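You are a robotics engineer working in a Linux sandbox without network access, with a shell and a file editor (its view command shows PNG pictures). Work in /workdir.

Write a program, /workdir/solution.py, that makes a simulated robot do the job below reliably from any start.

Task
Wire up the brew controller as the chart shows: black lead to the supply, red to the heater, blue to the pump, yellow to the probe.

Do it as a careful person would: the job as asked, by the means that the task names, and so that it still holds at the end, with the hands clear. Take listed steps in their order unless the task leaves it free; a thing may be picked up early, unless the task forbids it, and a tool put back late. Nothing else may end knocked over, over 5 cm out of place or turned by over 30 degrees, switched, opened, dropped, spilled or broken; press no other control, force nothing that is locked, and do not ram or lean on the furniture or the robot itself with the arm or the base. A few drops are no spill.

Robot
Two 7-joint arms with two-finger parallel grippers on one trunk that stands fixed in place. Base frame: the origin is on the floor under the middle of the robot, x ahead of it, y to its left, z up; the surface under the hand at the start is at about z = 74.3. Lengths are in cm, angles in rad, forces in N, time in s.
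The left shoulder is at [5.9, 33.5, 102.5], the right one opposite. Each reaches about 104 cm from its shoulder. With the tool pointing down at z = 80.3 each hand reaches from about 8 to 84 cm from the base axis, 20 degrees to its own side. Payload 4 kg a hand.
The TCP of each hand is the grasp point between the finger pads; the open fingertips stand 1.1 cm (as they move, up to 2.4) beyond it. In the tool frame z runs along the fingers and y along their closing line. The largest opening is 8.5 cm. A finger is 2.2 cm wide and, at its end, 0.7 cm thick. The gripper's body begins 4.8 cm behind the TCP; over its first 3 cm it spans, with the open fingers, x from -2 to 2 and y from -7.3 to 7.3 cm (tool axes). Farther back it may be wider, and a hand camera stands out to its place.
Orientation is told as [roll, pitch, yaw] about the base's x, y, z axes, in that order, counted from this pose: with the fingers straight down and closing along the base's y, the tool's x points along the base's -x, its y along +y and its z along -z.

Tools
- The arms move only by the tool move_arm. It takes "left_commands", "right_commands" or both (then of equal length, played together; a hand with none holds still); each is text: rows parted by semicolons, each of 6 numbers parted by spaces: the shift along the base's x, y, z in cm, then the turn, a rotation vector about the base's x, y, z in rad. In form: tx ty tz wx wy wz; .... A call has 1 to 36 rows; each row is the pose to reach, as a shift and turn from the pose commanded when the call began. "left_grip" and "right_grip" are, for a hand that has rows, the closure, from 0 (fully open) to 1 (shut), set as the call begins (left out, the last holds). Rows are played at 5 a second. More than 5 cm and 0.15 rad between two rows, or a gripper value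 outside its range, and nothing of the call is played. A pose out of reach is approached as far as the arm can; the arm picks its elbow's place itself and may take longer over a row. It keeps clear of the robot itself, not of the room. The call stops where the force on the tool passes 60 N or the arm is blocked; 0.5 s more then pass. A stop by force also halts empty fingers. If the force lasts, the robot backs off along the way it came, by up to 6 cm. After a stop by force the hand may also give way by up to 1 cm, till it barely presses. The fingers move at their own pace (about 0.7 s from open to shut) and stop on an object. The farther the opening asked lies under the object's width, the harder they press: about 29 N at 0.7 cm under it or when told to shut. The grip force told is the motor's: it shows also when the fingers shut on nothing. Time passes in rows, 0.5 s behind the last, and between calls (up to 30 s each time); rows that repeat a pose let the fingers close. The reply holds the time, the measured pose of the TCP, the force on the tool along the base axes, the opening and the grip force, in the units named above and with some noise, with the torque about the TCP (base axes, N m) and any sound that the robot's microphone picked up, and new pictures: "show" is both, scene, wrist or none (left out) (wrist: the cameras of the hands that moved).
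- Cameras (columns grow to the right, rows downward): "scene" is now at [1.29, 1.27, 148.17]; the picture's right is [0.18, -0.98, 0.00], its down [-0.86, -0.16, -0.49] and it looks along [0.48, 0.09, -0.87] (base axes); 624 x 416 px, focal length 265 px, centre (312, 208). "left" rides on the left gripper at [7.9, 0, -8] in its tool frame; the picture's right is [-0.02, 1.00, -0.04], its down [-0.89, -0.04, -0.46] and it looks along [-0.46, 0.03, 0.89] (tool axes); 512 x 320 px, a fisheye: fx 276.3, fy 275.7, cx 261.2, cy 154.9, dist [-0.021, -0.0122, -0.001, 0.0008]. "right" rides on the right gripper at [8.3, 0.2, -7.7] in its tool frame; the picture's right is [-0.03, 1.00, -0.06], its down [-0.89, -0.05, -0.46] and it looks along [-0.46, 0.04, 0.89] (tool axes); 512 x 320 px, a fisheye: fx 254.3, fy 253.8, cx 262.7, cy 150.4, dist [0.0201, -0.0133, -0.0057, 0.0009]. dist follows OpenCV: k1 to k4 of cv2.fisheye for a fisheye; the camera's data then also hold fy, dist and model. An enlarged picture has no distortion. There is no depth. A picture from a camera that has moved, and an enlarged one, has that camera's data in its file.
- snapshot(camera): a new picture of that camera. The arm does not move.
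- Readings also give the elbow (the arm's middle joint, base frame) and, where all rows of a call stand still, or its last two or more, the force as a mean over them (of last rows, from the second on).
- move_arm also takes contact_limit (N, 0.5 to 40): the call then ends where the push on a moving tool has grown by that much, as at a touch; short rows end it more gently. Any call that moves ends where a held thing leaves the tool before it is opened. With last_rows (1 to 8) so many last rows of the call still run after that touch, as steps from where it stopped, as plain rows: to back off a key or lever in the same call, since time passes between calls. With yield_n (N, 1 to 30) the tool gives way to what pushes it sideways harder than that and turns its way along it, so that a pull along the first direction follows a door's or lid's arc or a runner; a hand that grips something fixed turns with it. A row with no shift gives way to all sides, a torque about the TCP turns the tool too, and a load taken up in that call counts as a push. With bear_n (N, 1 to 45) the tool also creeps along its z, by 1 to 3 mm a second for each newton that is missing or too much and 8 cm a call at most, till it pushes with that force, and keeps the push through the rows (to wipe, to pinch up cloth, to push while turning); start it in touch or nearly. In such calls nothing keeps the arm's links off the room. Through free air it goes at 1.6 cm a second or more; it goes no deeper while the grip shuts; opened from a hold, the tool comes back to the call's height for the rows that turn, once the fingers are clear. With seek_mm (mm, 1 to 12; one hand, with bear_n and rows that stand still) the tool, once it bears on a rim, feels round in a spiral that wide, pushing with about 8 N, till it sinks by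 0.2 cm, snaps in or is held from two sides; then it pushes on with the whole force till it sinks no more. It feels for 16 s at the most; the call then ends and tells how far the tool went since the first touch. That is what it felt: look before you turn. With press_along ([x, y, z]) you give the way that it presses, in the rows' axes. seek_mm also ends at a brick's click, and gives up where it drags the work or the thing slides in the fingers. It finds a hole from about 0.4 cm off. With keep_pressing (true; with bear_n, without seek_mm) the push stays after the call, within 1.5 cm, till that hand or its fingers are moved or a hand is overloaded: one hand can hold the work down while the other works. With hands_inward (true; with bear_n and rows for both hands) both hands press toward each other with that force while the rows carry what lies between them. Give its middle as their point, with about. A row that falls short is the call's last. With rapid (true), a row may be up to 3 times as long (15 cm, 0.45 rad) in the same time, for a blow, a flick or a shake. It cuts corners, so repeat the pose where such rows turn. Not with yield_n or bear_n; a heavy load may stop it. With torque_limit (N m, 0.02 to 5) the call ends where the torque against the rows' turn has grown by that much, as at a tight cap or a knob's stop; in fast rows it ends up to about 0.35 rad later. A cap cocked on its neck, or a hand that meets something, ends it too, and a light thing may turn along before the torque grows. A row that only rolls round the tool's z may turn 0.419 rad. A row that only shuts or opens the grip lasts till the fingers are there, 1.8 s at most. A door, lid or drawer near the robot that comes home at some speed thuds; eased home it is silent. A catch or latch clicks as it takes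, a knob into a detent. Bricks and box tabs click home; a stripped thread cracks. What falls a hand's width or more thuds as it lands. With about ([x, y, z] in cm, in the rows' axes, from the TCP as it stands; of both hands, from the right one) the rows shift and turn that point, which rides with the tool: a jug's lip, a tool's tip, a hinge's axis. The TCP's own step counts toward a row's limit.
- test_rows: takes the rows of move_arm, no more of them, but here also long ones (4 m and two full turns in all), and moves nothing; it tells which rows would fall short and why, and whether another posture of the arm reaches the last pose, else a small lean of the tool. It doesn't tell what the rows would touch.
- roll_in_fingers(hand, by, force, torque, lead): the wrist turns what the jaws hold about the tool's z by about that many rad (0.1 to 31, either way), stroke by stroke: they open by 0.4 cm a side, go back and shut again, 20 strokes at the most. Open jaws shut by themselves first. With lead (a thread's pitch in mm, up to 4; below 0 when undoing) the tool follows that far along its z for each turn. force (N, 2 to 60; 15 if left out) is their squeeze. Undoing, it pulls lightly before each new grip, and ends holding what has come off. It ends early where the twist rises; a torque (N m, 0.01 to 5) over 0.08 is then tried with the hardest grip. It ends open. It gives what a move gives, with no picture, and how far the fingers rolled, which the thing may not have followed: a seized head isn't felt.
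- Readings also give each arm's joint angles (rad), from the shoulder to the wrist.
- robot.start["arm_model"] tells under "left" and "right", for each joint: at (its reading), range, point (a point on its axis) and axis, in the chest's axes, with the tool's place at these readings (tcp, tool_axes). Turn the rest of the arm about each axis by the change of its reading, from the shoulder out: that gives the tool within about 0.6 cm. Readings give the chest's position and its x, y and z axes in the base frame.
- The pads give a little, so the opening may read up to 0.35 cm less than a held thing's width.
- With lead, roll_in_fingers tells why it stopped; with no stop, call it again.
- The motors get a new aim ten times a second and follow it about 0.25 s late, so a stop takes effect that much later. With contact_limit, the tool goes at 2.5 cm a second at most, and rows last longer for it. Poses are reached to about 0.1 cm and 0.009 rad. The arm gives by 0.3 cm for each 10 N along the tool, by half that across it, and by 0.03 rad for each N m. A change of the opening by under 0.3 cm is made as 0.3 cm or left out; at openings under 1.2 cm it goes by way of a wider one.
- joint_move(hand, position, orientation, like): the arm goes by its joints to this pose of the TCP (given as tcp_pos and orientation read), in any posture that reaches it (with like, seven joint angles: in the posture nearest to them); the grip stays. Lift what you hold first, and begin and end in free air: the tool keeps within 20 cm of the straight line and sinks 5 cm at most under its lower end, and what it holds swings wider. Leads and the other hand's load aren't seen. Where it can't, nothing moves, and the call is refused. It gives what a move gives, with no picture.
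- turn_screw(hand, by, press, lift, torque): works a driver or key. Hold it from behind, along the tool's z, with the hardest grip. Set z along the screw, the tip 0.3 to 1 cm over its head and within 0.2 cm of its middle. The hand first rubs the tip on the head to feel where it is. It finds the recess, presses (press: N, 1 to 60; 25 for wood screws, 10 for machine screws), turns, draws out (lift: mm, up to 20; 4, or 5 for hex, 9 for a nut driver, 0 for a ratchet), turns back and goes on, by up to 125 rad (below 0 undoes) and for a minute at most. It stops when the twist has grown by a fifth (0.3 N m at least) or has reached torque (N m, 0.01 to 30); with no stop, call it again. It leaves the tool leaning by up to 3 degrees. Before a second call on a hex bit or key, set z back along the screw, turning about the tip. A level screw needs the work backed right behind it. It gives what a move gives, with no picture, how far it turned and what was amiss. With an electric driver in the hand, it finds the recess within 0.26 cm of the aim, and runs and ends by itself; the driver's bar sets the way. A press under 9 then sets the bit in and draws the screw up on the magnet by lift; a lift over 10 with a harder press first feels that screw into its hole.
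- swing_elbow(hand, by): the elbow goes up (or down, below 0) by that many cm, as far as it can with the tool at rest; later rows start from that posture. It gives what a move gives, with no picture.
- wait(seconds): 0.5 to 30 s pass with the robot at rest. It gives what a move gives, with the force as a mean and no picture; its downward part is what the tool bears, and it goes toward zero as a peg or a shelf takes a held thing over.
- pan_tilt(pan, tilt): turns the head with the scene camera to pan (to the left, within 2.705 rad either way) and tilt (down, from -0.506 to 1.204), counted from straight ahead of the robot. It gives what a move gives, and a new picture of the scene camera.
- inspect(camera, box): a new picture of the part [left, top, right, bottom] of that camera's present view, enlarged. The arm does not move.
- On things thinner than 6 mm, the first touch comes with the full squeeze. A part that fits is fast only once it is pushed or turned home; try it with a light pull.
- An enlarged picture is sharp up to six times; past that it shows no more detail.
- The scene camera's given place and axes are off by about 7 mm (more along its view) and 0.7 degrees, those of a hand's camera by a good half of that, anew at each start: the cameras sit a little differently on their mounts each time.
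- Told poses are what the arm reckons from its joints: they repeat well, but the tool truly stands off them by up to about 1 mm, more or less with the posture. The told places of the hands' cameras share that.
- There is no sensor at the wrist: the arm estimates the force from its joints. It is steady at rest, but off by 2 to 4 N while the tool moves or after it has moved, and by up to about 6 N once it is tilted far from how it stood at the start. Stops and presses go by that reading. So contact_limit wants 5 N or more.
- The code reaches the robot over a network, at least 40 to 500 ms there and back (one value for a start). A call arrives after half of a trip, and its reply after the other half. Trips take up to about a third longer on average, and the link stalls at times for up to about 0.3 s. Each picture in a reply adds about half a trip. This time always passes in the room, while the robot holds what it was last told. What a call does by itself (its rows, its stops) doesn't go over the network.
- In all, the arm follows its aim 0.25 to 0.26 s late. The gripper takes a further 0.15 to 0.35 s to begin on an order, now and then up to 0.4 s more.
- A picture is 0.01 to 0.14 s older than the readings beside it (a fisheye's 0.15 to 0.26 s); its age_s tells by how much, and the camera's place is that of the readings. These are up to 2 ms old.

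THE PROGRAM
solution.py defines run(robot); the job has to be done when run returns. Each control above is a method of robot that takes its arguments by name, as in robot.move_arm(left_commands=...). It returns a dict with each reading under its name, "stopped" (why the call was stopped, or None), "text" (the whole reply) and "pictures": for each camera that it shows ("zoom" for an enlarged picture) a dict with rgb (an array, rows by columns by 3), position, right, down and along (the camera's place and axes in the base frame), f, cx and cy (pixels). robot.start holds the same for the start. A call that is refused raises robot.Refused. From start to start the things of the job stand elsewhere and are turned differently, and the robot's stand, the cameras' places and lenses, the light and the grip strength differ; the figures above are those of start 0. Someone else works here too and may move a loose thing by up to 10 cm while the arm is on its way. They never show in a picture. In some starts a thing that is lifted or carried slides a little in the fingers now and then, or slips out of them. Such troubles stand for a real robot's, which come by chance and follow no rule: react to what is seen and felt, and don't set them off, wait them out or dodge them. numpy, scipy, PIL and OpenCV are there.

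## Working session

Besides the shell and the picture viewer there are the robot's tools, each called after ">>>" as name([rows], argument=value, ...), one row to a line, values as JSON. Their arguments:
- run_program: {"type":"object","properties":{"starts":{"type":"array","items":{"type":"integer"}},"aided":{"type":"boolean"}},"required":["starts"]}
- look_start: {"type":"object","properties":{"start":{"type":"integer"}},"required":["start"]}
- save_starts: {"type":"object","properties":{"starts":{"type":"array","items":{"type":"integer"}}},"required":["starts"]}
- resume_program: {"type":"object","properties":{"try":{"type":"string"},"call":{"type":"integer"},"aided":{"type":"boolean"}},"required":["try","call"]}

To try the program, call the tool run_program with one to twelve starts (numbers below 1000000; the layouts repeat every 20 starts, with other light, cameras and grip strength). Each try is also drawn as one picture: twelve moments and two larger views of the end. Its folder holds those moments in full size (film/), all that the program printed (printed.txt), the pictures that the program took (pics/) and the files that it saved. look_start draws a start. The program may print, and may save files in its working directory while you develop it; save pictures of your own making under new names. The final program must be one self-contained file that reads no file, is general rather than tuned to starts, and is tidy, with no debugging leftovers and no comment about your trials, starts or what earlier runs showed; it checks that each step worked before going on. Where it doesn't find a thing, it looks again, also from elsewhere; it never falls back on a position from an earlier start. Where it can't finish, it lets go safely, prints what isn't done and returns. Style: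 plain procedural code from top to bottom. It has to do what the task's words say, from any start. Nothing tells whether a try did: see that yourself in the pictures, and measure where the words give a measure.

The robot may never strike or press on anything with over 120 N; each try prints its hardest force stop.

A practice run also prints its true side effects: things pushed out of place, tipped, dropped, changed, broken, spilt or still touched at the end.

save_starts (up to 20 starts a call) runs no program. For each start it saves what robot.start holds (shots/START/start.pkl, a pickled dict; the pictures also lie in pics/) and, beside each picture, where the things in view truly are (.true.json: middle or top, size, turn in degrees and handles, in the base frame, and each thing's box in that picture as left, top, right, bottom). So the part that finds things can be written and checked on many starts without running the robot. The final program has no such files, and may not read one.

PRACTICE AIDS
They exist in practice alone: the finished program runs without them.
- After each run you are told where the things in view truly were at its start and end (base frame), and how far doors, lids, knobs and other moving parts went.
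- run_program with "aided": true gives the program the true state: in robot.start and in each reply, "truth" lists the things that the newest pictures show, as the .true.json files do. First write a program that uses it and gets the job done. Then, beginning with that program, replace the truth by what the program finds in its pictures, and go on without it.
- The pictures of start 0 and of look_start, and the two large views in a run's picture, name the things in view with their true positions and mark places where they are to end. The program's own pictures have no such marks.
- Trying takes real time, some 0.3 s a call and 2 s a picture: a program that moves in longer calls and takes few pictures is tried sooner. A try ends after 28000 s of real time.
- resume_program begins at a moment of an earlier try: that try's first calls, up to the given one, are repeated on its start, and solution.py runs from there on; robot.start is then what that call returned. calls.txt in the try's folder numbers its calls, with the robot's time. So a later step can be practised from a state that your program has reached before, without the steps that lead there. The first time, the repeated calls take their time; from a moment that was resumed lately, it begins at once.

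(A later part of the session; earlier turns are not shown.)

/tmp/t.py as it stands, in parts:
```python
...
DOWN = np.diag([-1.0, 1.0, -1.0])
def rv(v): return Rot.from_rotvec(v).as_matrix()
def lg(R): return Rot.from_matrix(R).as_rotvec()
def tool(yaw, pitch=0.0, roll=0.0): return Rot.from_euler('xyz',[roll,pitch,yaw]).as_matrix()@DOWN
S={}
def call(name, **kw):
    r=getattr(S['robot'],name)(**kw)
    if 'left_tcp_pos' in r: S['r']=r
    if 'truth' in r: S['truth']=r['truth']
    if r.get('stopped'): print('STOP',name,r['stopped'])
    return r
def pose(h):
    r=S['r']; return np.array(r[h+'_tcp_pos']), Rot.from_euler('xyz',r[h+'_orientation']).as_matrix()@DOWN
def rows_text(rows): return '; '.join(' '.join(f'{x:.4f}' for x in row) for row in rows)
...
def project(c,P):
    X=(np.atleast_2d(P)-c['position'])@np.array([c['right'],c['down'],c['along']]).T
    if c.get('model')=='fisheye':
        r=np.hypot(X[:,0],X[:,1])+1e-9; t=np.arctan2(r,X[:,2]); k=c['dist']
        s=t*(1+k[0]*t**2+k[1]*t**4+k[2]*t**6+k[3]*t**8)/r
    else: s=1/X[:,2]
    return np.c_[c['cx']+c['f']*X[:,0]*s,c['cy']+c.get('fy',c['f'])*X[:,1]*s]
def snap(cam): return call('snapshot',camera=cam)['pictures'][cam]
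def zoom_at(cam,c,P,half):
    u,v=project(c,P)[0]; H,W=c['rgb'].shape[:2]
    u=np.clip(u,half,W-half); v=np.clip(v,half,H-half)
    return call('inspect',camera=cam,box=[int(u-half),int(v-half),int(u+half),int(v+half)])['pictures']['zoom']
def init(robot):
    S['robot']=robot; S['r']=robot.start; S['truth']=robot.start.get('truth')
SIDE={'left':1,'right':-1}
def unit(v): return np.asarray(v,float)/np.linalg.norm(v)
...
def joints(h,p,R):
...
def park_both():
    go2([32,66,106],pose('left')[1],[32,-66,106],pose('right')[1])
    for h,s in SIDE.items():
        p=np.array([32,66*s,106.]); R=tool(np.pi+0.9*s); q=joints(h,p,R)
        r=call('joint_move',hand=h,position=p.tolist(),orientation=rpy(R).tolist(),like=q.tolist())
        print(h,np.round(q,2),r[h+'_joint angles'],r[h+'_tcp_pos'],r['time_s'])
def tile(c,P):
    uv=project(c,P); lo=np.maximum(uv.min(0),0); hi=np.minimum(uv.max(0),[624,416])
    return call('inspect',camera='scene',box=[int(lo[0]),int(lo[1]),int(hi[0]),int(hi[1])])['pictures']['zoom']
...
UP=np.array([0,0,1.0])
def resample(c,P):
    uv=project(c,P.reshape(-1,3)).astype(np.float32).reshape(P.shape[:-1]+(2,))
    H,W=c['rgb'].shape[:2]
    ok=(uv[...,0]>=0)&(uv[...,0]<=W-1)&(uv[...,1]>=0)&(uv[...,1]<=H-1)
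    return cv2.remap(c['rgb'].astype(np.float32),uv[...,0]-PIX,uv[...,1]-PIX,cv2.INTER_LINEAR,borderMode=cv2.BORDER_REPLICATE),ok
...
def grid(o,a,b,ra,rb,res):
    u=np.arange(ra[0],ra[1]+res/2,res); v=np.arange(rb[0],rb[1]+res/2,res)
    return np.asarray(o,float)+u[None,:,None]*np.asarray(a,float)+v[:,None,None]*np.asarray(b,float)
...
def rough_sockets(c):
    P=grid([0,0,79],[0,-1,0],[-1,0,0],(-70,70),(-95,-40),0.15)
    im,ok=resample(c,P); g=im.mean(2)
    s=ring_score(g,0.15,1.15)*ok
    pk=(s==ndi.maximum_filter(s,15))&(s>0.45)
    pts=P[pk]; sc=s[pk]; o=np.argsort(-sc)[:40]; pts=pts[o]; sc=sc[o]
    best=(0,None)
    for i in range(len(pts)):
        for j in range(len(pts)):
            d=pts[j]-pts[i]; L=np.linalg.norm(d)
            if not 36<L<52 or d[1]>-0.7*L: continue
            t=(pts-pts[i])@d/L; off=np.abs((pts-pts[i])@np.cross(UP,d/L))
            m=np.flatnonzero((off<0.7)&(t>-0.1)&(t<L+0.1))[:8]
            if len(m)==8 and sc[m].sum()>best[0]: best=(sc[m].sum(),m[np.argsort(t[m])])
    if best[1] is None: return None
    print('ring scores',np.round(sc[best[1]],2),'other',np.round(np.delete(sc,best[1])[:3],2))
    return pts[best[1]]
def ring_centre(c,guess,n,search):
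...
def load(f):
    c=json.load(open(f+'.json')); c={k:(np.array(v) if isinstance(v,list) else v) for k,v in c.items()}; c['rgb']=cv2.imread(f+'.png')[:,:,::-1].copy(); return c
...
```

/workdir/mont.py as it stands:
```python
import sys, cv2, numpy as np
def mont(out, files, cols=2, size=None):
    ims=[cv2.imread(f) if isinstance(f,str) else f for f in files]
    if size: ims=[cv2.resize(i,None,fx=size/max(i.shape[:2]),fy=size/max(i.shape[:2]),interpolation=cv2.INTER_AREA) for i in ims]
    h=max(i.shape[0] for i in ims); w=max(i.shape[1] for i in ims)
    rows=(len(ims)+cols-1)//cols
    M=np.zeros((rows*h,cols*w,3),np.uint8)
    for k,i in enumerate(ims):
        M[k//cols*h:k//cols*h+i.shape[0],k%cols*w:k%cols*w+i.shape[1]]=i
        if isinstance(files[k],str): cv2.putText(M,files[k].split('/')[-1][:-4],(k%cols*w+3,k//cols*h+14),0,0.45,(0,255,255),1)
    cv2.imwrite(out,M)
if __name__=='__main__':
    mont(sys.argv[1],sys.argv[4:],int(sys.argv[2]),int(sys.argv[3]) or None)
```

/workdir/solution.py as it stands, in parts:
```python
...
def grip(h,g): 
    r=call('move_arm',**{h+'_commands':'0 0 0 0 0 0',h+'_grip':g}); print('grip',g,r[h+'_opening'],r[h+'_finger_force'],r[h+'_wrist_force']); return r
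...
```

View /workdir/view/m.png

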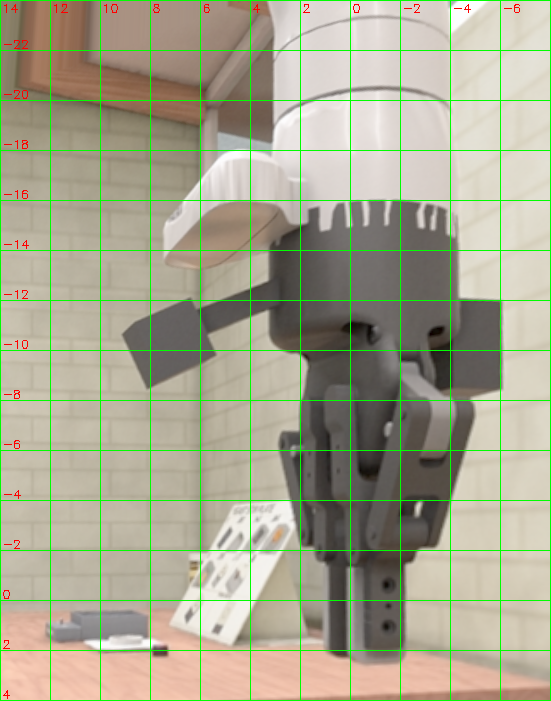

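```bash
cd /workdir; cat > dev/motion.py <<'EOF'
LOG=open('log.txt','w')
def log(*a): print(*a,file=LOG,flush=True)
def wrap(a): return (a+np.pi)%(2*np.pi)-np.pi
def split(h,p,R,q7):
    ax=np.cross(-UP,R[:,2]); s=np.linalg.norm(ax)
    lean=ax/(s+1e-12)*np.arctan2(s,-R[2,2]); Y=rv(-lean)@R@DOWN
    d=p-30.95*R[:,2]-np.array([6.0,33.0*SIDE[h],0]); near=np.arctan2(d[1],d[0])+np.pi-SIDE[h]*q7
    return np.r_[p,lean[:2],near+wrap(np.arctan2(Y[1,0],Y[0,0])-near)]
def turn(x): return rv([x[3],x[4],0])@tool(x[5])
def here(h): return split(h,*pose(h),S['r'][h+'_joint angles'][6])
def state(h,p,R):
    q=joints(h,p,R)
    if q is None or abs(q[6])>2.9 or not 0.3<q[5]<1.95 or abs(q[4])>2.2 or q[3]>2.4: return None
    return split(h,p,R,q[6])
def line(a,b,step,spin):
    n=max(1,int(np.ceil(max(np.linalg.norm((b-a)[:3])/step,(np.linalg.norm((b-a)[3:5])+abs(b[5]-a[5]))/spin))))
    return [a+(b-a)*i/n for i in range(1,n+1)]
def move(h,*goals,step=4.0,spin=0.14,hold=2,grip=None,**kw):
    path=[]; a=here(h)
    for g in goals: path+=line(a,np.asarray(g,float),step,spin); a=path[-1]
    path+=[a]*hold
    p0,R0=pose(h)
    while path:
        rows=[]
        while path and len(rows)<36 and (not rows or np.linalg.norm(rows[-1][3:])<2.8):
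            x=path.pop(0); rows.append(np.r_[x[:3]-p0,lg(turn(x)@R0.T)])
        arg={h+'_commands':rows_text(rows)}
        if grip is not None: arg[h+'_grip']=grip
        r=call('move_arm',**arg,**kw)
        if r['stopped']: break
        p0,R0=x[:3],turn(x)
    log(h,'move',np.round(a,2),'err',np.round(here(h)-a,3),'F',r[h+'_wrist_force'],r[h+'_torque'],'open',r[h+'_opening'],r[h+'_finger_force'],'q',r[h+'_joint angles'],r['time_s'],r['stopped'])
    return r
def park(h):
    x=here(h); g=np.array([32,66*SIDE[h],106,0,0,np.pi+0.9*SIDE[h]])
    up=x.copy(); up[2]=max(x[2],98)
    move(h,up,g,hold=0,grip=0.0)
def mount(h):
    c=S['robot'].start['pictures'][h]; r=S['robot'].start
    R=Rot.from_euler('xyz',r[h+'_orientation']).as_matrix()@DOWN
    return (c['position']-r[h+'_tcp_pos'])@R, np.array([c['right'],c['down'],c['along']])@R
def aimed(h,target,R,dist,off=0.15):
    t,A=mount(h); look=R@unit(A[2]-off*A[1])
    return state(h,target-dist*look-R@t,R)
def corrected(c,d):
    A=np.array([c['right'],c['down'],c['along']]); B=rv(d[3:])@A
    return dict(c,position=c['position']+d[:3]@A,right=B[0],down=B[1],along=B[2])
def adjust(views,sock):
    names=['left','right','scene']
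    def res(x):
        P=x[:24].reshape(8,3); d=x[24:42].reshape(3,6); w=x[42:].reshape(-1,3); out=[]
        for i,(h,c,ks,pts) in enumerate(views):
            A=np.array([c['right'],c['down'],c['along']]); k=corrected(c,d[names.index(h)])
            a=(pts-c['position'])@A.T; b=(P[ks]-k['position']-w[i])@np.array([k['right'],k['down'],k['along']]).T
            out.append((b-a/np.linalg.norm(a,axis=1)[:,None]*np.linalg.norm(b,axis=1)[:,None]).ravel()/0.02)
        return np.r_[np.concatenate(out),(d/[0.4,0.4,0.4,0.008,0.008,0.008]).ravel(),w.ravel()/0.04,(P-sock).ravel()/3]
    f=least_squares(res,np.r_[sock.ravel(),np.zeros(18+3*len(views))],loss='soft_l1',f_scale=2)
    x=f.x; m=sum(3*len(v[2]) for v in views)
    log('BA rms',np.round(np.std(f.fun[:m])*0.02,4),'max',np.round(np.abs(f.fun[:m]).max()*0.02,3),'w',np.round(np.abs(x[42:]).max(),3))
    return x[:24].reshape(8,3),dict(zip(names,x[24:42].reshape(3,6))),x[42:].reshape(-1,3)
def axes(sock):
    e=np.linalg.svd((sock-sock.mean(0))*[1,1,0])[2][0]; e=e*np.sign(e@(sock[-1]-sock[0])); return e,np.cross(UP,e)
def see_rings(c,sock,search):
    n=axes(sock)[1]; ks=[]; pts=[]
    for k,p in enumerate(sock):
        v=unit(p-c['position'])
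        if v@n<0.4 or v@c['along']<0.6: continue
        m=ring_centre(c,p,n,search)
        if m is not None: ks.append(k); pts.append(m[0])
    return ks,np.array(pts)
def ring_views(h,sock):
    e,n=axes(sock); yaw=np.arctan2(n[1],n[0]); out=[]
    for rel,lean in ((0.3,0.35),(0.9,0.5),(1.6,0.75),(2.4,0.95),(3.14,1.05),(3.9,0.95),(4.7,0.75),(5.4,0.5),(6.0,0.35)):
        R=rv(-e*lean*-1)@tool(yaw+rel)
        for k in ((2,4,1,6,0) if h=='left' else (5,3,6,1,7)):
            x=aimed(h,sock[k],R,24)
            if x is not None: out.append(x); break
    return sorted(out,key=lambda x:x[5])
EOF
cat > dev/e3.py <<'EOF'
def run(robot):
    init(robot); D={}
    park_both()
    c=call('pan_tilt',pan=0.0,tilt=0.88)['pictures']['scene']
    D['head']=c; D['truth']=S['truth']
    D['row']=tile(c,np.array([[x,y,79] for x in (50,85) for y in (-55,55)]))
    sock=rough_sockets(D['row']); e,n=axes(sock); o=sock.mean(0); D['rough']=sock
    D['tiles']=[tile(c,np.array([o+e*(a+da)+n*b-UP*4.6 for da in (-24,24) for b in (-26,26)])) for a in (-43,0,43)]
    D['views']=[]; D['over']=[]; D['close']=[]
    for h in SIDE:
        for x in ring_views(h,sock):
            move(h,x); D['views'].append((h,snap(h)))
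        D['check_'+h]=zoom_at(h,D['views'][-1][1],sock[3],60)
        x=here(h); x[2]=102; move(h,x)
        for t in D['truth']:
            if 'plug' in t['name'] and ((np.array(t['centre'])-o)@e<0)==(h=='left'):
                P=np.array(t['centre']); d=P-[6,33*SIDE[h],0]; az=np.arctan2(d[1],d[0])
                for lean in (0.1,0.3,0.5,0.7,0.9):
                    R=rv(lean*np.array([np.sin(az),-np.cos(az),0]))@tool(az+np.pi); x=aimed(h,P,R,28,0.08)
                    if x is not None: break
                if x is None: continue
                move(h,x); k=snap(h); D['close'].append((h,t,k,zoom_at(h,k,P,80)))
        park(h)
    pickle.dump(D,open('survey.pkl','wb'))
EOF
sed -i "s/print('ring scores'/log('ring scores'/" dev/rings.py; sed -i "s/        print(h,np.round(q,2)/        log(h,np.round(q,2)/" dev/kin.py
cat dev/base.py dev/kin.py dev/rings.py dev/motion.py > /tmp/t.py; cat >> /tmp/t.py <<'EOF'
import glob,types
for f in sorted(glob.glob('runs/006*/survey.pkl')):
    D=pickle.load(open(f,'rb')); s=rough_sockets(D['row']); S['robot']=types.SimpleNamespace(start=pickle.load(open('shots/0/start.pkl','rb')))
    for h in SIDE:
        print(h,[(np.round(x,1).tolist(),np.round(turn(x)[:,2],1).tolist()) for x in ring_views(h,s)][:3],len(ring_views(h,s)))
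EOF
python3 /tmp/t.py; cat dev/base.py dev/kin.py dev/rings.py dev/motion.py dev/e3.py > solution.py
```

```text
left [([47.1, -8.7, 87.0, -0.2, -0.9, -2.6], [0.8, -0.2, -0.6]), ([48.7, -9.6, 89.2, -0.1, -0.7, -1.8], [0.7, -0.1, -0.7]), ([49.5, -20.6, 91.6, -0.1, -0.5, -1.1], [0.5, -0.1, -0.9])] 9
right [([47.7, -0.7, 86.0, -0.2, -1.0, 2.9], [0.9, -0.2, -0.5]), ([45.4, -13.4, 86.7, -0.2, -0.9, 3.7], [0.8, -0.2, -0.6]), ([46.9, -14.8, 89.0, -0.1, -0.7, 4.5], [0.7, -0.1, -0.7])] 9
left [([42.7, 11.7, 87.0, 0.2, -0.9, -2.1], [0.8, 0.2, -0.6]), ([44.6, 11.6, 89.2, 0.2, -0.7, -1.3], [0.7, 0.2, -0.7]), ([45.0, 21.9, 91.6, 0.1, -0.5, -0.6], [0.5, 0.1, -0.9])] 9
right [([40.2, 17.3, 86.0, 0.3, -1.0, 3.4], [0.8, 0.2, -0.5]), ([43.4, 6.8, 86.7, 0.2, -0.9, 4.2], [0.8, 0.2, -0.6]), ([45.3, 6.2, 89.0, 0.2, -0.7, 5.0], [0.7, 0.2, -0.7])] 8
left [([54.5, 10.6, 87.0, 0.2, -0.9, -2.1], [0.8, 0.2, -0.6]), ([53.4, 22.0, 89.2, 0.2, -0.7, -1.3], [0.7, 0.2, -0.7]), ([56.5, 22.4, 91.6, 0.1, -0.5, -0.6], [0.5, 0.1, -0.9])] 8
right [([50.5, 39.2, 90.8, 0.2, -0.7, 1.8], [0.7, 0.2, -0.7]), ([50.5, 27.9, 88.1, 0.2, -0.9, 2.6], [0.8, 0.2, -0.6]), ([51.6, 18.0, 86.0, 0.3, -1.0, 3.4], [0.8, 0.2, -0.5])] 8
```

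```bash
cd /workdir; python3 - <<'EOF'
s=open('dev/motion.py').read()
s=s.replace("def split(h,p,R,q7):","def split(h,p,R,q):").replace("near=np.arctan2(d[1],d[0])+np.pi-SIDE[h]*q7","near=np.arctan2(d[1],d[0])+np.pi-SIDE[h]*(q[6]+q[4]*np.cos(q[5]))")
s=s.replace("S['r'][h+'_joint angles'][6])","S['r'][h+'_joint angles'])").replace("return split(h,p,R,q[6])","return split(h,p,R,q)").replace("abs(q[4])>2.2","abs(q[4])>1.35")
s=s.replace("def move(h,","""def passable(h,a,b):
    for x in line(a,b,4,0.15):
        y=state(h,x[:3],turn(x))
        if y is None or abs(y[5]-x[5])>1: return False
    return True
def move(h,""")
s=s.replace("""        R=rv(-e*lean*-1)@tool(yaw+rel)
        for k in ((2,4,1,6,0) if h=='left' else (5,3,6,1,7)):
            x=aimed(h,sock[k],R,24)
            if x is not None: out.append(x); break
    return sorted(out,key=lambda x:x[5])""","""        for k,f in [(k,f) for f in (1,0.8) for k in ((2,4,1,6,0) if h=='left' else (5,3,6,1,7))]:
            x=aimed(h,sock[k],rv(e*lean*f)@tool(yaw+rel),24)
            if x is not None: out.append(x); break
    out.sort(key=lambda x:x[5]); keep=[]; a=np.array([32,66*SIDE[h],106,0,0,np.pi+0.9*SIDE[h]])
    for x in out:
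        if passable(h,a,x): keep.append(x); a=x
    return keep""")
open('dev/motion.py','w').write(s)
EOF
cat dev/base.py dev/kin.py dev/rings.py dev/motion.py > /tmp/t.py; cat >> /tmp/t.py <<'EOF'
import glob,types
for f in sorted(glob.glob('runs/006*/survey.pkl')):
    D=pickle.load(open(f,'rb')); s=rough_sockets(D['row']); S['robot']=types.SimpleNamespace(start=pickle.load(open('shots/0/start.pkl','rb')))
    for h in SIDE:
        print(h,[(np.round(x[5],1).tolist(),np.round(joints(h,x[:3],turn(x))[4:],1).tolist()) for x in ring_views(h,s)])
EOF
python3 /tmp/t.py; cat dev/base.py dev/kin.py dev/rings.py dev/motion.py dev/e3.py > solution.py
```

```text
left [(-1.1, [0.5, 0.9, 2.9]), (-0.5, [0.3, 0.9, 2.6]), (0.1, [0.3, 0.9, 2.1]), (0.7, [0.5, 0.7, 1.2]), (1.4, [1.3, 0.5, -0.4]), (2.2, [1.2, 0.9, -1.2]), (2.9, [1.3, 0.7, -2.1]), (3.7, [1.2, 0.9, -2.8]), (4.5, [0.6, 1.0, -2.8])]
right [(2.2, [1.2, 0.7, -2.9]), (3.7, [1.3, 0.7, -1.5]), (4.5, [1.3, 0.7, -0.7]), (5.2, [0.8, 0.3, 1.0]), (5.8, [0.3, 0.5, 2.2]), (6.4, [0.3, 0.6, 2.8]), (7.7, [1.2, 0.7, 2.6])]
left [(-1.3, [1.1, 0.8, 2.5]), (-0.6, [0.9, 0.5, 2.4]), (-0.0, [0.4, 0.6, 2.4]), (0.6, [0.4, 0.6, 1.9]), (1.2, [0.9, 0.5, 0.7]), (1.9, [1.1, 0.8, -0.6]), (2.7, [1.1, 0.8, -1.5]), (3.4, [1.3, 0.9, -2.4])]
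right [(1.2, [0.3, 0.7, -2.9]), (3.4, [1.1, 0.8, -1.9]), (4.2, [1.3, 0.9, -1.4]), (5.0, [1.3, 0.6, -0.4]), (5.7, [0.6, 0.5, 1.2]), (6.3, [0.3, 0.8, 2.2]), (6.8, [0.3, 0.8, 2.7]), (8.1, [1.2, 0.6, 2.9])]
left [(-0.6, [0.7, 0.5, 2.8]), (-0.0, [0.3, 0.7, 2.7]), (0.5, [0.2, 0.6, 2.4]), (1.1, [0.6, 0.3, 1.4]), (1.8, [1.1, 0.4, -0.1])]
right [(1.1, [0.2, 0.9, -2.9]), (2.6, [1.1, 1.0, -2.4]), (3.4, [1.3, 1.0, -1.9]), (4.1, [1.1, 0.9, -0.9]), (4.9, [1.1, 0.6, -0.2]), (5.6, [0.4, 0.8, 1.4]), (6.2, [0.2, 1.1, 2.2]), (6.8, [0.2, 1.1, 2.8])]
```

>>> run_program(starts=[0,1,12], aided=true)

```text
start 0: the program ran to its end; ended at 119 s after 74 calls; force stops 0; side effects: none; picture: runs/007_start0/film.png
truly, at the start (base frame, cm): black lead middle [74.0, -19.9, 74.6]; black plug middle [60.2, -20.9, 75.1], turned -69.0 degrees; black plug middle [62.5, -24.0, 75.1], turned -93.0 degrees; red lead middle [39.8, 42.9, 74.6]; red plug middle [49.9, 52.9, 75.1], turned -49.0 degrees; red plug middle [50.4, 48.3, 75.1], turned -43.0 degrees; blue lead middle [52.6, 31.1, 74.6]; blue plug middle [43.3, 26.8, 75.1], turned -96.0 degrees; blue plug middle [45.8, 21.2, 75.1], turned -99.0 degrees; yellow lead middle [63.3, -40.9, 74.6]; yellow plug middle [73.9, -30.5, 75.1], turned -58.0 degrees; yellow plug middle [75.6, -38.3, 75.1], turned -54.0 degrees
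truly, at the end (base frame, cm): black lead middle [74.0, -19.9, 74.6]; black plug middle [60.2, -20.9, 75.1], turned -69.0 degrees; black plug middle [62.5, -24.0, 75.1], turned -93.0 degrees; red lead middle [39.8, 42.9, 74.6]; red plug middle [49.9, 52.9, 75.1], turned -49.0 degrees; red plug middle [50.4, 48.3, 75.1], turned -43.0 degrees; blue lead middle [52.6, 31.1, 74.6]; blue plug middle [43.3, 26.8, 75.1], turned -96.0 degrees; blue plug middle [45.8, 21.2, 75.1], turned -99.0 degrees; yellow lead middle [63.3, -40.9, 74.6]; yellow plug middle [73.9, -30.5, 75.1], turned -58.0 degrees; yellow plug middle [75.6, -38.3, 75.1], turned -54.0 degrees

start 1: the program ran to its end; ended at 113 s after 72 calls; force stops 0; side effects: none; picture: runs/007_start1/film.png
truly, at the start (base frame, cm): black lead middle [48.9, -42.3, 74.9]; black plug middle [41.8, -30.3, 75.4], turned -129.0 degrees; black plug middle [37.4, -37.1, 75.4], turned -106.0 degrees; red lead middle [57.6, 16.5, 74.9]; red plug middle [71.3, 16.9, 75.4], turned -86.0 degrees; red plug middle [69.1, 11.3, 75.4], turned -87.0 degrees; blue lead middle [65.0, 9.1, 75.1]; blue plug middle [55.3, 10.5, 75.4], turned -121.0 degrees; blue plug middle [51.6, 10.6, 75.4], turned -142.0 degrees; yellow lead middle [52.3, -67.2, 74.9]; yellow plug middle [63.3, -57.2, 75.4], turned -55.0 degrees; yellow plug middle [66.0, -69.9, 75.4], turned -82.0 degrees
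truly, at the end (base frame, cm): black lead middle [48.9, -42.3, 74.9]; black plug middle [41.8, -30.3, 75.4], turned -129.0 degrees; black plug middle [37.4, -37.1, 75.4], turned -106.0 degrees; red lead middle [57.6, 16.5, 74.9]; red plug middle [71.3, 16.9, 75.4], turned -86.0 degrees; red plug middle [69.1, 11.3, 75.4], turned -87.0 degrees; blue lead middle [65.0, 9.1, 75.1]; blue plug middle [55.3, 10.5, 75.4], turned -121.0 degrees; blue plug middle [51.6, 10.6, 75.4], turned -142.0 degrees; yellow lead middle [52.3, -67.2, 74.9]; yellow plug middle [63.3, -57.2, 75.4], turned -55.0 degrees; yellow plug middle [66.0, -69.9, 75.4], turned -82.0 degrees

start 12: the program ran to its end; ended at 120 s after 70 calls; force stops 0; side effects: none; picture: runs/007_start12/film.png
truly, at the start (base frame, cm): black lead middle [80.6, -3.0, 74.7]; black plug middle [68.7, 2.0, 75.2], turned -96.0 degrees; black plug middle [67.2, -3.6, 75.2], turned -118.0 degrees; red lead middle [47.7, 76.7, 74.7]; red plug middle [61.2, 75.0, 75.2], turned -104.0 degrees; red plug middle [58.9, 70.9, 75.2], turned -114.0 degrees; blue lead middle [62.4, 61.1, 74.7]; blue plug middle [48.7, 60.6, 75.2], turned -82.0 degrees; blue plug middle [50.8, 56.6, 75.2], turned -90.0 degrees; yellow lead middle [74.9, -10.7, 74.8]; yellow plug middle [82.4, -1.0, 75.2], turned -68.0 degrees; yellow plug middle [90.0, -7.7, 75.2], turned -69.0 degrees
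truly, at the end (base frame, cm): black lead middle [80.6, -3.0, 74.7]; black plug middle [68.7, 2.0, 75.2], turned -96.0 degrees; black plug middle [67.2, -3.6, 75.2], turned -118.0 degrees; red lead middle [47.7, 76.7, 74.7]; red plug middle [61.2, 75.0, 75.2], turned -104.0 degrees; red plug middle [58.9, 70.9, 75.2], turned -114.0 degrees; blue lead middle [62.4, 61.1, 74.7]; blue plug middle [48.7, 60.6, 75.2], turned -82.0 degrees; blue plug middle [50.8, 56.6, 75.2], turned -90.0 degrees; yellow lead middle [74.9, -10.7, 74.8]; yellow plug middle [82.4, -1.0, 75.2], turned -68.0 degrees; yellow plug middle [90.0, -7.7, 75.2], turned -69.0 degrees
```

```bash
cd /workdir; cat > dev/t3.py <<'EOF'
import glob,sys
np.set_printoptions(suppress=True,linewidth=200)
log=print
for f in sorted(glob.glob(sys.argv[1])):
    D=pickle.load(open(f,'rb')); s=D['rough']; print(f)
    for h in SIDE:
        c=[v for k,v in D['views'] if k==h][-1]; n=axes(s)[1]
        m=ring_centre(c,s[3],n,2.5); m2=ring_centre(D['check_'+h],s[3],n,2.5)
        if m and m2: print('raw-zoom',np.round(project(c,m[0])-project(c,m2[0]),2))
    t=time.time()
    V=[(h,c,*see_rings(c,s,2.0)) for h,c in D['views']+[('scene',D['row'])]]; V=[v for v in V if v[2]]
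    print([len(v[2]) for v in V],time.time()-t)
    P,d,w=adjust(V,s); e,n=axes(P); o=P.mean(0); print(time.time()-t)
    print('along',np.round(np.diff(P@e),2),'n',np.round((P-o)@n,2),'z',np.round(P[:,2],2),'table',[t['foot_top_z'] for t in D['truth'] if 'plug' in t['name']][0],'yaw',np.arctan2(n[1],n[0]))
    for k in d: print(k,np.round(d[k][:3],2),np.round(d[k][3:],4))
    for h in SIDE:
        P2,d2,w2=adjust([v for v in V if v[0]==h],s); print(h,'only',np.round((P2-P).mean(0),2))
EOF
cat dev/base.py dev/kin.py dev/rings.py dev/motion.py dev/t3.py > /tmp/t.py; python3 /tmp/t.py 'runs/007*/survey.pkl'; cut -c1-200 runs/007_start1/log.txt | head -14
```

```text
runs/007_start0/survey.pkl
raw-zoom [[-0.27 -0.4 ]]
[5, 5, 7, 7, 4, 5, 4, 7, 4, 4, 4, 4, 4, 6, 5, 7, 8, 1] 0.741391658782959
BA rms 0.0043 max 0.017 w 0.078
1.6973543167114258
along [7.12 6.82 5.07 5.08 5.07 6.9  7.04] n [ 0.04  0.03 -0.03 -0.04 -0.04 -0.04  0.06  0.02] z [79.13 79.1  79.1  79.1  79.1  79.1  79.1  79.1 ] table [74.3, 75.9] yaw 0.23482391170594413
left [0.54 0.33 0.09] [ 0.0031  0.0047 -0.0081]
right [-0.21 -0.48 -0.17] [ 0.001  -0.0012 -0.0034]
scene [-0.11  0.   -0.02] [ 0.      0.004  -0.0001]
BA rms 0.0039 max 0.015 w 0.024
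left only [-0.07 -0.06  0.05]
BA rms 0.0029 max 0.008 w 0.029
right only [ 0.05  0.07 -0.02]
runs/007_start1/survey.pkl
[5, 7, 7, 5, 5, 4, 5, 3, 3, 5, 6, 5, 6, 6, 5, 3, 1] 0.5923547744750977
BA rms 0.0033 max 0.014 w 0.103
1.4781887531280518
along [7.12 6.82 5.01 5.02 5.01 6.95 7.04] n [ 0.05  0.04 -0.04 -0.05 -0.05 -0.06  0.07  0.03] z [79.52 79.49 79.47 79.47 79.47 79.48 79.48 79.47] table [74.6, 76.1] yaw -0.18462559428713893
left [0.26 0.04 0.01] [ 0.0011 -0.0031 -0.0002]
right [ 0.1  -0.1   0.54] [0.0003 0.0001 0.0023]
scene [-0.14 -0.13  0.05] [-0.005   0.0057  0.0012]
BA rms 0.0032 max 0.01 w 0.054
left only [ 0.11  0.03 -0.14]
BA rms 0.0025 max 0.008 w 0.027
right only [-0.05 -0.03  0.07]
runs/007_start12/survey.pkl
raw-zoom [[-0.3  -0.28]]
raw-zoom [[-0.1 -0.3]]
[3, 4, 8, 7, 6, 2, 3, 4, 7, 6, 4, 5, 7, 7, 7] 0.5706608295440674
BA rms 0.0041 max 0.018 w 0.027
1.4533419609069824
along [7.16 6.84 4.98 4.98 4.98 7.   7.03] n [ 0.06  0.04 -0.06 -0.05 -0.06 -0.06  0.1   0.02] z [79.3  79.28 79.26 79.25 79.25 79.23 79.22 79.24] table [74.4, 76.0] yaw 0.25314313374156494
left [ 0.51 -0.05  0.1 ] [ 0.0064  0.0065 -0.002 ]
right [0.28 0.14 0.34] [ 0.0021 -0.0013  0.0019]
scene [ 0.07 -0.23 -0.03] [-0.0124 -0.0031  0.0063]
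BA rms 0.0042 max 0.013 w 0.019
left only [-0.06 -0.03  0.06]
BA rms 0.0036 max 0.012 w 0.014
right only [ 0.04  0.01 -0.03]
left [-0.9   0.27  0.    1.5   0.    1.37  0.  ] [-0.93, 0.272, -0.035, 1.491, 0.012, 1.381, -0.002] [31.98, 66.04, 106.05] 15.3
right [-0.9   0.27  0.    1.5  -0.    1.37  0.  ] [-0.909, 0.271, -0.003, 1.496, 0.002, 1.377, 0.002] [32.01, -66.04, 106.0] 24.8
ring scores [0.81 0.85 0.87 0.86 0.81 0.81 0.75 0.66] other [0.59 0.58 0.57]
left move [ 50.02 -20.52  91.41  -0.1   -0.49  -1.08] err [ 0.011 -0.004 -0.065  0.002 -0.006  0.002] F [-0.1, -0.2, 1.6] [0.04, -0.1, -0.06] open 8.51 0.1 q [0.688, 0.939, -0.794, 1.192, 1.178, 1.154
left move [ 5.422e+01 -1.090e+01  9.238e+01 -7.000e-02 -3.400e-01 -4.800e-01] err [-0.014 -0.051 -0.033  0.001  0.008 -0.002] F [-0.2, -0.5, 1.2] [0.21, -0.03, 0.11] open 8.51 0.0 q [0.44, 0.873, -0.8
left move [ 5.443e+01 -1.083e+01  9.245e+01 -7.000e-02 -3.400e-01  1.100e-01] err [ 0.014 -0.014  0.06   0.001 -0.005  0.002] F [0.1, -0.6, 1.0] [0.13, 0.0, -0.03] open 8.51 0.1 q [0.471, 0.84, -0.747
left move [ 52.63 -10.26  91.66  -0.1   -0.49   0.71] err [ 0.016  0.051  0.02  -0.006 -0.    -0.003] F [0.7, 0.2, 0.7] [-0.06, 0.07, 0.07] open 8.51 0.2 q [0.579, 0.714, -0.539, 1.497, 0.976, 0.845, 
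left move [ 47.67 -19.48  89.63  -0.14  -0.74   1.41] err [ 0.006 -0.022 -0.031 -0.002  0.003 -0.001] F [0.2, 0.2, 1.8] [0.03, 0.1, -0.02] open 8.51 0.1 q [1.038, 0.777, -0.202, 1.518, 1.22, 0.787, -0
left move [ 43.43 -31.05  87.34  -0.18  -0.93   2.21] err [-0.052 -0.019  0.037 -0.     0.003  0.002] F [0.1, 1.4, 1.1] [-0.12, -0.03, -0.16] open 8.51 0.1 q [1.339, 1.014, -0.035, 1.216, 1.258, 0.929
left move [ 46.46 -19.09  88.35  -0.16  -0.82   2.95] err [ 0.033  0.012 -0.057  0.     0.002 -0.001] F [-0.4, -0.1, 2.5] [-0.03, 0.11, -0.01] open 8.51 0.0 q [1.255, 0.784, 0.073, 1.618, 1.276, 0.668
left move [ 43.12 -31.26  86.96  -0.18  -0.93   3.71] err [ 0.005 -0.003  0.036  0.004  0.001 -0.001] F [0.7, 1.8, 1.5] [-0.23, 0.03, -0.28] open 8.51 0.1 q [1.426, 1.025, 0.131, 1.208, 1.117, 0.853, 
left move [ 46.46 -32.23  90.54  -0.12  -0.59   4.51] err [-0.009 -0.024 -0.077 -0.001  0.001  0.007] F [-0.4, -0.1, 0.8] [0.02, -0.13, -0.04] open 8.51 0.0 q [1.19, 1.019, -0.049, 0.826, 0.637, 1.044
left move [ 46.45 -32.25 102.    -0.12  -0.59   4.51] err [-0.02   0.04   0.12  -0.    -0.005 -0.004] F [1.3, 0.6, 2.0] [-0.12, 0.2, -0.14] open 8.51 0.0 q [1.194, 0.969, -0.061, 0.564, 0.579, 1.309, 
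left move [ 7.259e+01  1.725e+01  9.290e+01 -2.000e-02 -1.000e-01  2.900e+00] err [ 0.008 -0.005 -0.038 -0.    -0.001 -0.001] F [0.7, -0.2, 0.5] [0.04, 0.15, -0.13] open 8.51 0.1 q [0.049, 1.009, -0.6
```

```bash
cd /workdir; cat > dev/mkcal.py <<'EOF'
import glob,sys,os
np.set_printoptions(suppress=True,linewidth=200)
for f in sorted(glob.glob(sys.argv[1])):
    D=pickle.load(open(f,'rb')); s=D['rough']
    V=[(h,c,*see_rings(c,s,2.0)) for h,c in D['views']+[('scene',D['row'])]]; V=[v for v in V if v[2]]
    D['sock'],D['cal'],w=adjust(V,s); P=D['sock']; e,n=axes(P); o=P.mean(0)
    D['table']=np.mean([t['foot_top_z'][0] for t in D['truth'] if 'plug' in t['name']])
    print(f[5:16],[len(v[2]) for v in V].count(0),'along',np.round(np.diff(P@e),2),'n',np.round((P-o)@n,2)[[0,1,2,6,7]],'h',np.round(P[:,2].mean()-D['table'],2),'o',np.round(o,1),'yaw',np.round(np.arctan2(n[1],n[0]),2),[t['size'] for t in D['truth'] if 'plug' in t['name']][0])
    del D['views']
    os.makedirs('data',exist_ok=True); pickle.dump(D,open('data/%s.pkl'%f.split('start')[1].split('/')[0],'wb'))
EOF
LIB="dev/base.py dev/kin.py dev/rings.py dev/motion.py"; cat $LIB dev/mkcal.py > /tmp/t.py; python3 /tmp/t.py 'runs/007*/survey.pkl'
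cat > dev/t4.py <<'EOF'
from mont import mont
D=pickle.load(open('data/0.pkl','rb')); out=[]
for h,t,k,z in D['close']:
    z=corrected(z,D['cal'][h]); a=np.radians(t['yaw']+90); u=np.array([np.cos(a),np.sin(a),0])
    if t['name'][:3] in('bla','blu'): u=-u
    P=grid(t['centre'],u,np.cross(u,UP),(-4,4),(-2,2),0.015)
    im=resample(z,P)[0].astype(np.uint8)[:,:,::-1].copy()
    for x in range(-4,5): cv2.line(im,(int((x+4)/0.015),0),(int((x+4)/0.015),300),(0,255,0),1)
    for y in (-0.8,0,0.8): cv2.line(im,(0,int((y+2)/0.015)),(600,int((y+2)/0.015)),(0,255,0),1)
    out.append(im); d=z['position']-t['centre']; print(t['name'],np.round([d@u,d@np.cross(u,UP),d[2]],1))
mont('view/m.png',out[::2]+out[7:8]+out[1:2],2)
EOF
cat $LIB dev/t4.py > /tmp/t.py; PYTHONPATH=. python3 /tmp/t.py
```

```text
007_start0/ 0 along [7.12 6.82 5.07 5.08 5.07 6.9  7.04] n [ 0.04  0.03 -0.03  0.06  0.02] h 4.8 o [60.3  6.9 79.1] yaw 0.23 [1.6, 1.6, 5.0]
007_start1/ 0 along [7.12 6.82 5.01 5.02 5.01 6.95 7.04] n [ 0.05  0.04 -0.04  0.07  0.03] h 4.88 o [ 57.8 -18.5  79.5] yaw -0.18 [1.5, 1.5, 5.0]
007_start12 0 along [7.16 6.84 4.98 4.98 4.98 7.   7.03] n [ 0.06  0.04 -0.06  0.1   0.02] h 4.85 o [64.4 26.9 79.3] yaw 0.25 [1.5, 1.5, 4.9]Traceback (most recent call last):
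  File "/tmp/t.py", line 1, in <module>
    import numpy as np, cv2, pickle, time
ModuleNotFoundError: No module named 'cv2'
```

View /workdir/view/m.png

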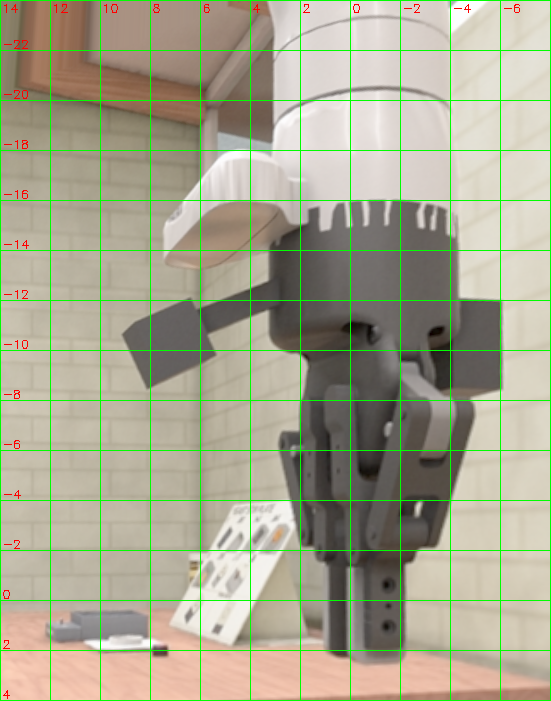

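```bash
cd /workdir; rm -f view/m.png; cat > rt <<'EOF'
#!/bin/bash
# rt script.py args : run a dev script with the dev library in front
cd /workdir; f=$1; shift; rm -f view/m.png
(echo "import sys; sys.path.insert(0,'/workdir')"; cat $(cat dev/LIB) $f) > /tmp/t_$$.py; python3 /tmp/t_$$.py "$@"; rm /tmp/t_$$.py
EOF
chmod +x rt; echo "dev/base.py dev/kin.py dev/rings.py dev/motion.py" > dev/LIB; ./rt dev/t4.py
```

```text
red plug [ 7.5  1.9 26.8]
red plug [ 7.1  3.6 26.7]
blue plug [-7.8 -0.2 26.9]
blue plug [-7.9 -0.8 26.7]
black plug [-9.   0.1 26.6]
black plug [-8.3  3.2 26.6]
yellow plug [ 8.3  3.1 26.7]
yellow plug [ 7.7  4.7 26.7]
```

View /workdir/view/m.png

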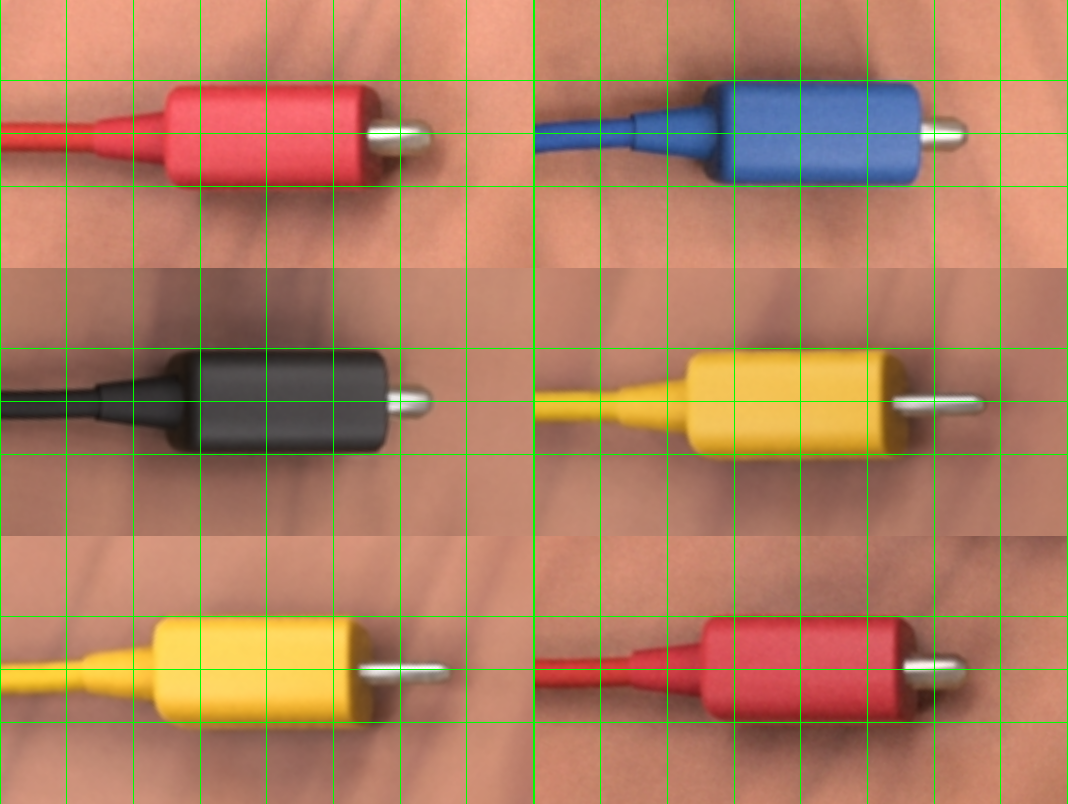

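```bash
cd /workdir; python3 -c "
import pickle,numpy as np
D=pickle.load(open('data/0.pkl','rb')); print(np.round(D['sock'],3).tolist(), {k:np.round(v,4).tolist() for k,v in D['cal'].items()})" > /tmp/cal0; cat /tmp/cal0
cat > dev/e4.py <<'EOF'
np.set_printoptions(suppress=True,linewidth=250)
TILT=0.26
def held(h,front,u,tilt=TILT,back=1.8,deep=2.03):
    R=rv(tilt*np.cross(u,UP))@tool(np.arctan2(u[1],u[0])-np.pi); p=front-back*u-deep*R[:,2]
    q=joints(h,p,R); return split(h,p,R,q)
def lifted(x,dz): return x+np.r_[0,0,dz,0,0,0]
def plugs(col): return [t for t in S['truth'] if t['name']==col+' plug']
def run(robot):
    init(robot)
    sock=np.array(SOCK); e,n=axes(sock)
    park_both()
    c=call('pan_tilt',pan=0.0,tilt=0.88)['pictures']['scene']
    h='right'; t=min(plugs('black'),key=lambda t:t['centre'][0]); a=np.radians(t['yaw']-90); u=np.array([np.cos(a),np.sin(a),0])
    front=np.array(t['centre'])+1.55*u
    g=held(h,front,u); log(g)
    move(h,lifted(g,18),lifted(g,8),grip=1-3.0/8.5)
    k=snap(h); zoom_at(h,k,front,80)
    move(h,lifted(g,1.5),hold=0); move(h,g,step=0.5)
    log(grip(h,1.0)['text']); k=snap(h); zoom_at(h,k,front,60)
    move(h,lifted(g,12),step=2); k=snap(h); zoom_at(h,k,front+[0,0,12],60)
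    x=held(h,sock[3]-8*n,n); log(x)
    move(h,lifted(x,8),step=3)
    snap('scene')
    x=held(h,sock[3]-1.6*n,n); move(h,held(h,sock[3]-5*n,n),x,step=2)
    k=snap(h); zoom_at(h,k,sock[3]-1.6*n,60)
    for lean in (1.0,0.9,0.8,0.7):
        R=rv(lean*np.cross(unit(e+0.35*n),UP))@tool(0.9); o=aimed('left',sock[3]-n,R,34)
        if o is not None: break
    log('obs',o); move('left',lifted(o,10),o)
    k=snap('left'); zoom_at('left',k,sock[3]-n,42)
    r=call('move_arm',right_commands='0 0 0 0 0 0; 0 0 0 0 0 0',bear_n=20,seek_mm=4,press_along=n.tolist()); log(r['text']); log('rel',here(h)-x,(here(h)-x)[:3]@n)
    zoom_at('left',k,sock[3]-n,42); k2=snap(h); zoom_at(h,k2,sock[3],60)
    r=call('move_arm',right_commands='0 0 0 0 0 0; 0 0 0 0 0 0;0 0 0 0 0 0; 0 0 0 0 0 0;0 0 0 0 0 0',bear_n=40,press_along=n.tolist()); log(r['text']); log('rel',here(h)-x,(here(h)-x)[:3]@n)
    zoom_at('left',k,sock[3]-n,42)
    log(grip(h,1-3.0/8.5)['text']); zoom_at('left',k,sock[3]-n,42)
    move(h,here(h)+np.r_[-1*n+3*UP,0,0,0],here(h)+np.r_[-3*n+14*UP,0,0,0],step=2); zoom_at('left',k,sock[3]-n,42)
    park('left'); park('right')
    tile(c,np.array([sock.mean(0)+e*a+n*b-UP*4.6 for a in (-35,35) for b in (-26,10)]))
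    log(plugs('black'))
EOF
(cat $(cat dev/LIB); echo "SOCK=$(cut -d'{' -f1 /tmp/cal0)"; cat dev/e4.py) > solution.py
```

```text
[[55.327, 27.921, 79.129], [56.981, 20.992, 79.103], [58.501, 14.348, 79.098], [59.68, 9.412, 79.096], [60.86, 4.468, 79.096], [62.038, -0.465, 79.096], [63.742, -7.148, 79.098], [65.34, -14.003, 79.104]] {'left': [0.543, 0.3277, 0.0889, 0.0031, 0.0047, -0.0081], 'right': [-0.215, -0.4816, -0.1701, 0.001, -0.0012, -0.0034], 'scene': [-0.1058, 0.0008, -0.0167, 0.0, 0.004, -0.0001]}
```

>>> run_program(starts=[0], aided=true)

```text
start 0: the program ran to its end; ended at 98 s after 39 calls; force stops 0; side effects: none; picture: runs/008_start0/film.png
truly, at the start (base frame, cm): black lead middle [74.0, -19.9, 74.6]; black plug middle [60.2, -20.9, 75.1], turned -69.0 degrees; black plug middle [62.5, -24.0, 75.1], turned -93.0 degrees; red lead middle [39.8, 42.9, 74.6]; red plug middle [49.9, 52.9, 75.1], turned -49.0 degrees; red plug middle [50.4, 48.3, 75.1], turned -43.0 degrees; blue lead middle [52.6, 31.1, 74.6]; blue plug middle [43.3, 26.8, 75.1], turned -96.0 degrees; blue plug middle [45.8, 21.2, 75.1], turned -99.0 degrees; yellow lead middle [63.3, -40.9, 74.6]; yellow plug middle [73.9, -30.5, 75.1], turned -58.0 degrees; yellow plug middle [75.6, -38.3, 75.1], turned -54.0 degrees
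truly, at the end (base frame, cm): black lead middle [63.8, -1.8, 79.6]; black plug middle [58.1, 9.0, 79.2], turned 103.0 degrees; black plug middle [76.2, -17.3, 75.9], turned -136.0 degrees; red lead middle [39.8, 42.9, 74.6]; red plug middle [49.9, 52.9, 75.1], turned -49.0 degrees; red plug middle [50.4, 48.3, 75.1], turned -43.0 degrees; blue lead middle [52.6, 31.1, 74.6]; blue plug middle [43.3, 26.8, 75.1], turned -96.0 degrees; blue plug middle [45.8, 21.2, 75.1], turned -99.0 degrees; yellow lead middle [63.3, -40.9, 74.6]; yellow plug middle [73.9, -30.5, 75.1], turned -58.0 degrees; yellow plug middle [75.6, -38.3, 75.1], turned -54.0 degrees
grip 1.0 1.56 28.6 [1.8, 2.3, 4.6]
grip 0.6470588235294117 3.08 0.4 [-23.9, -6.2, 4.6]
```

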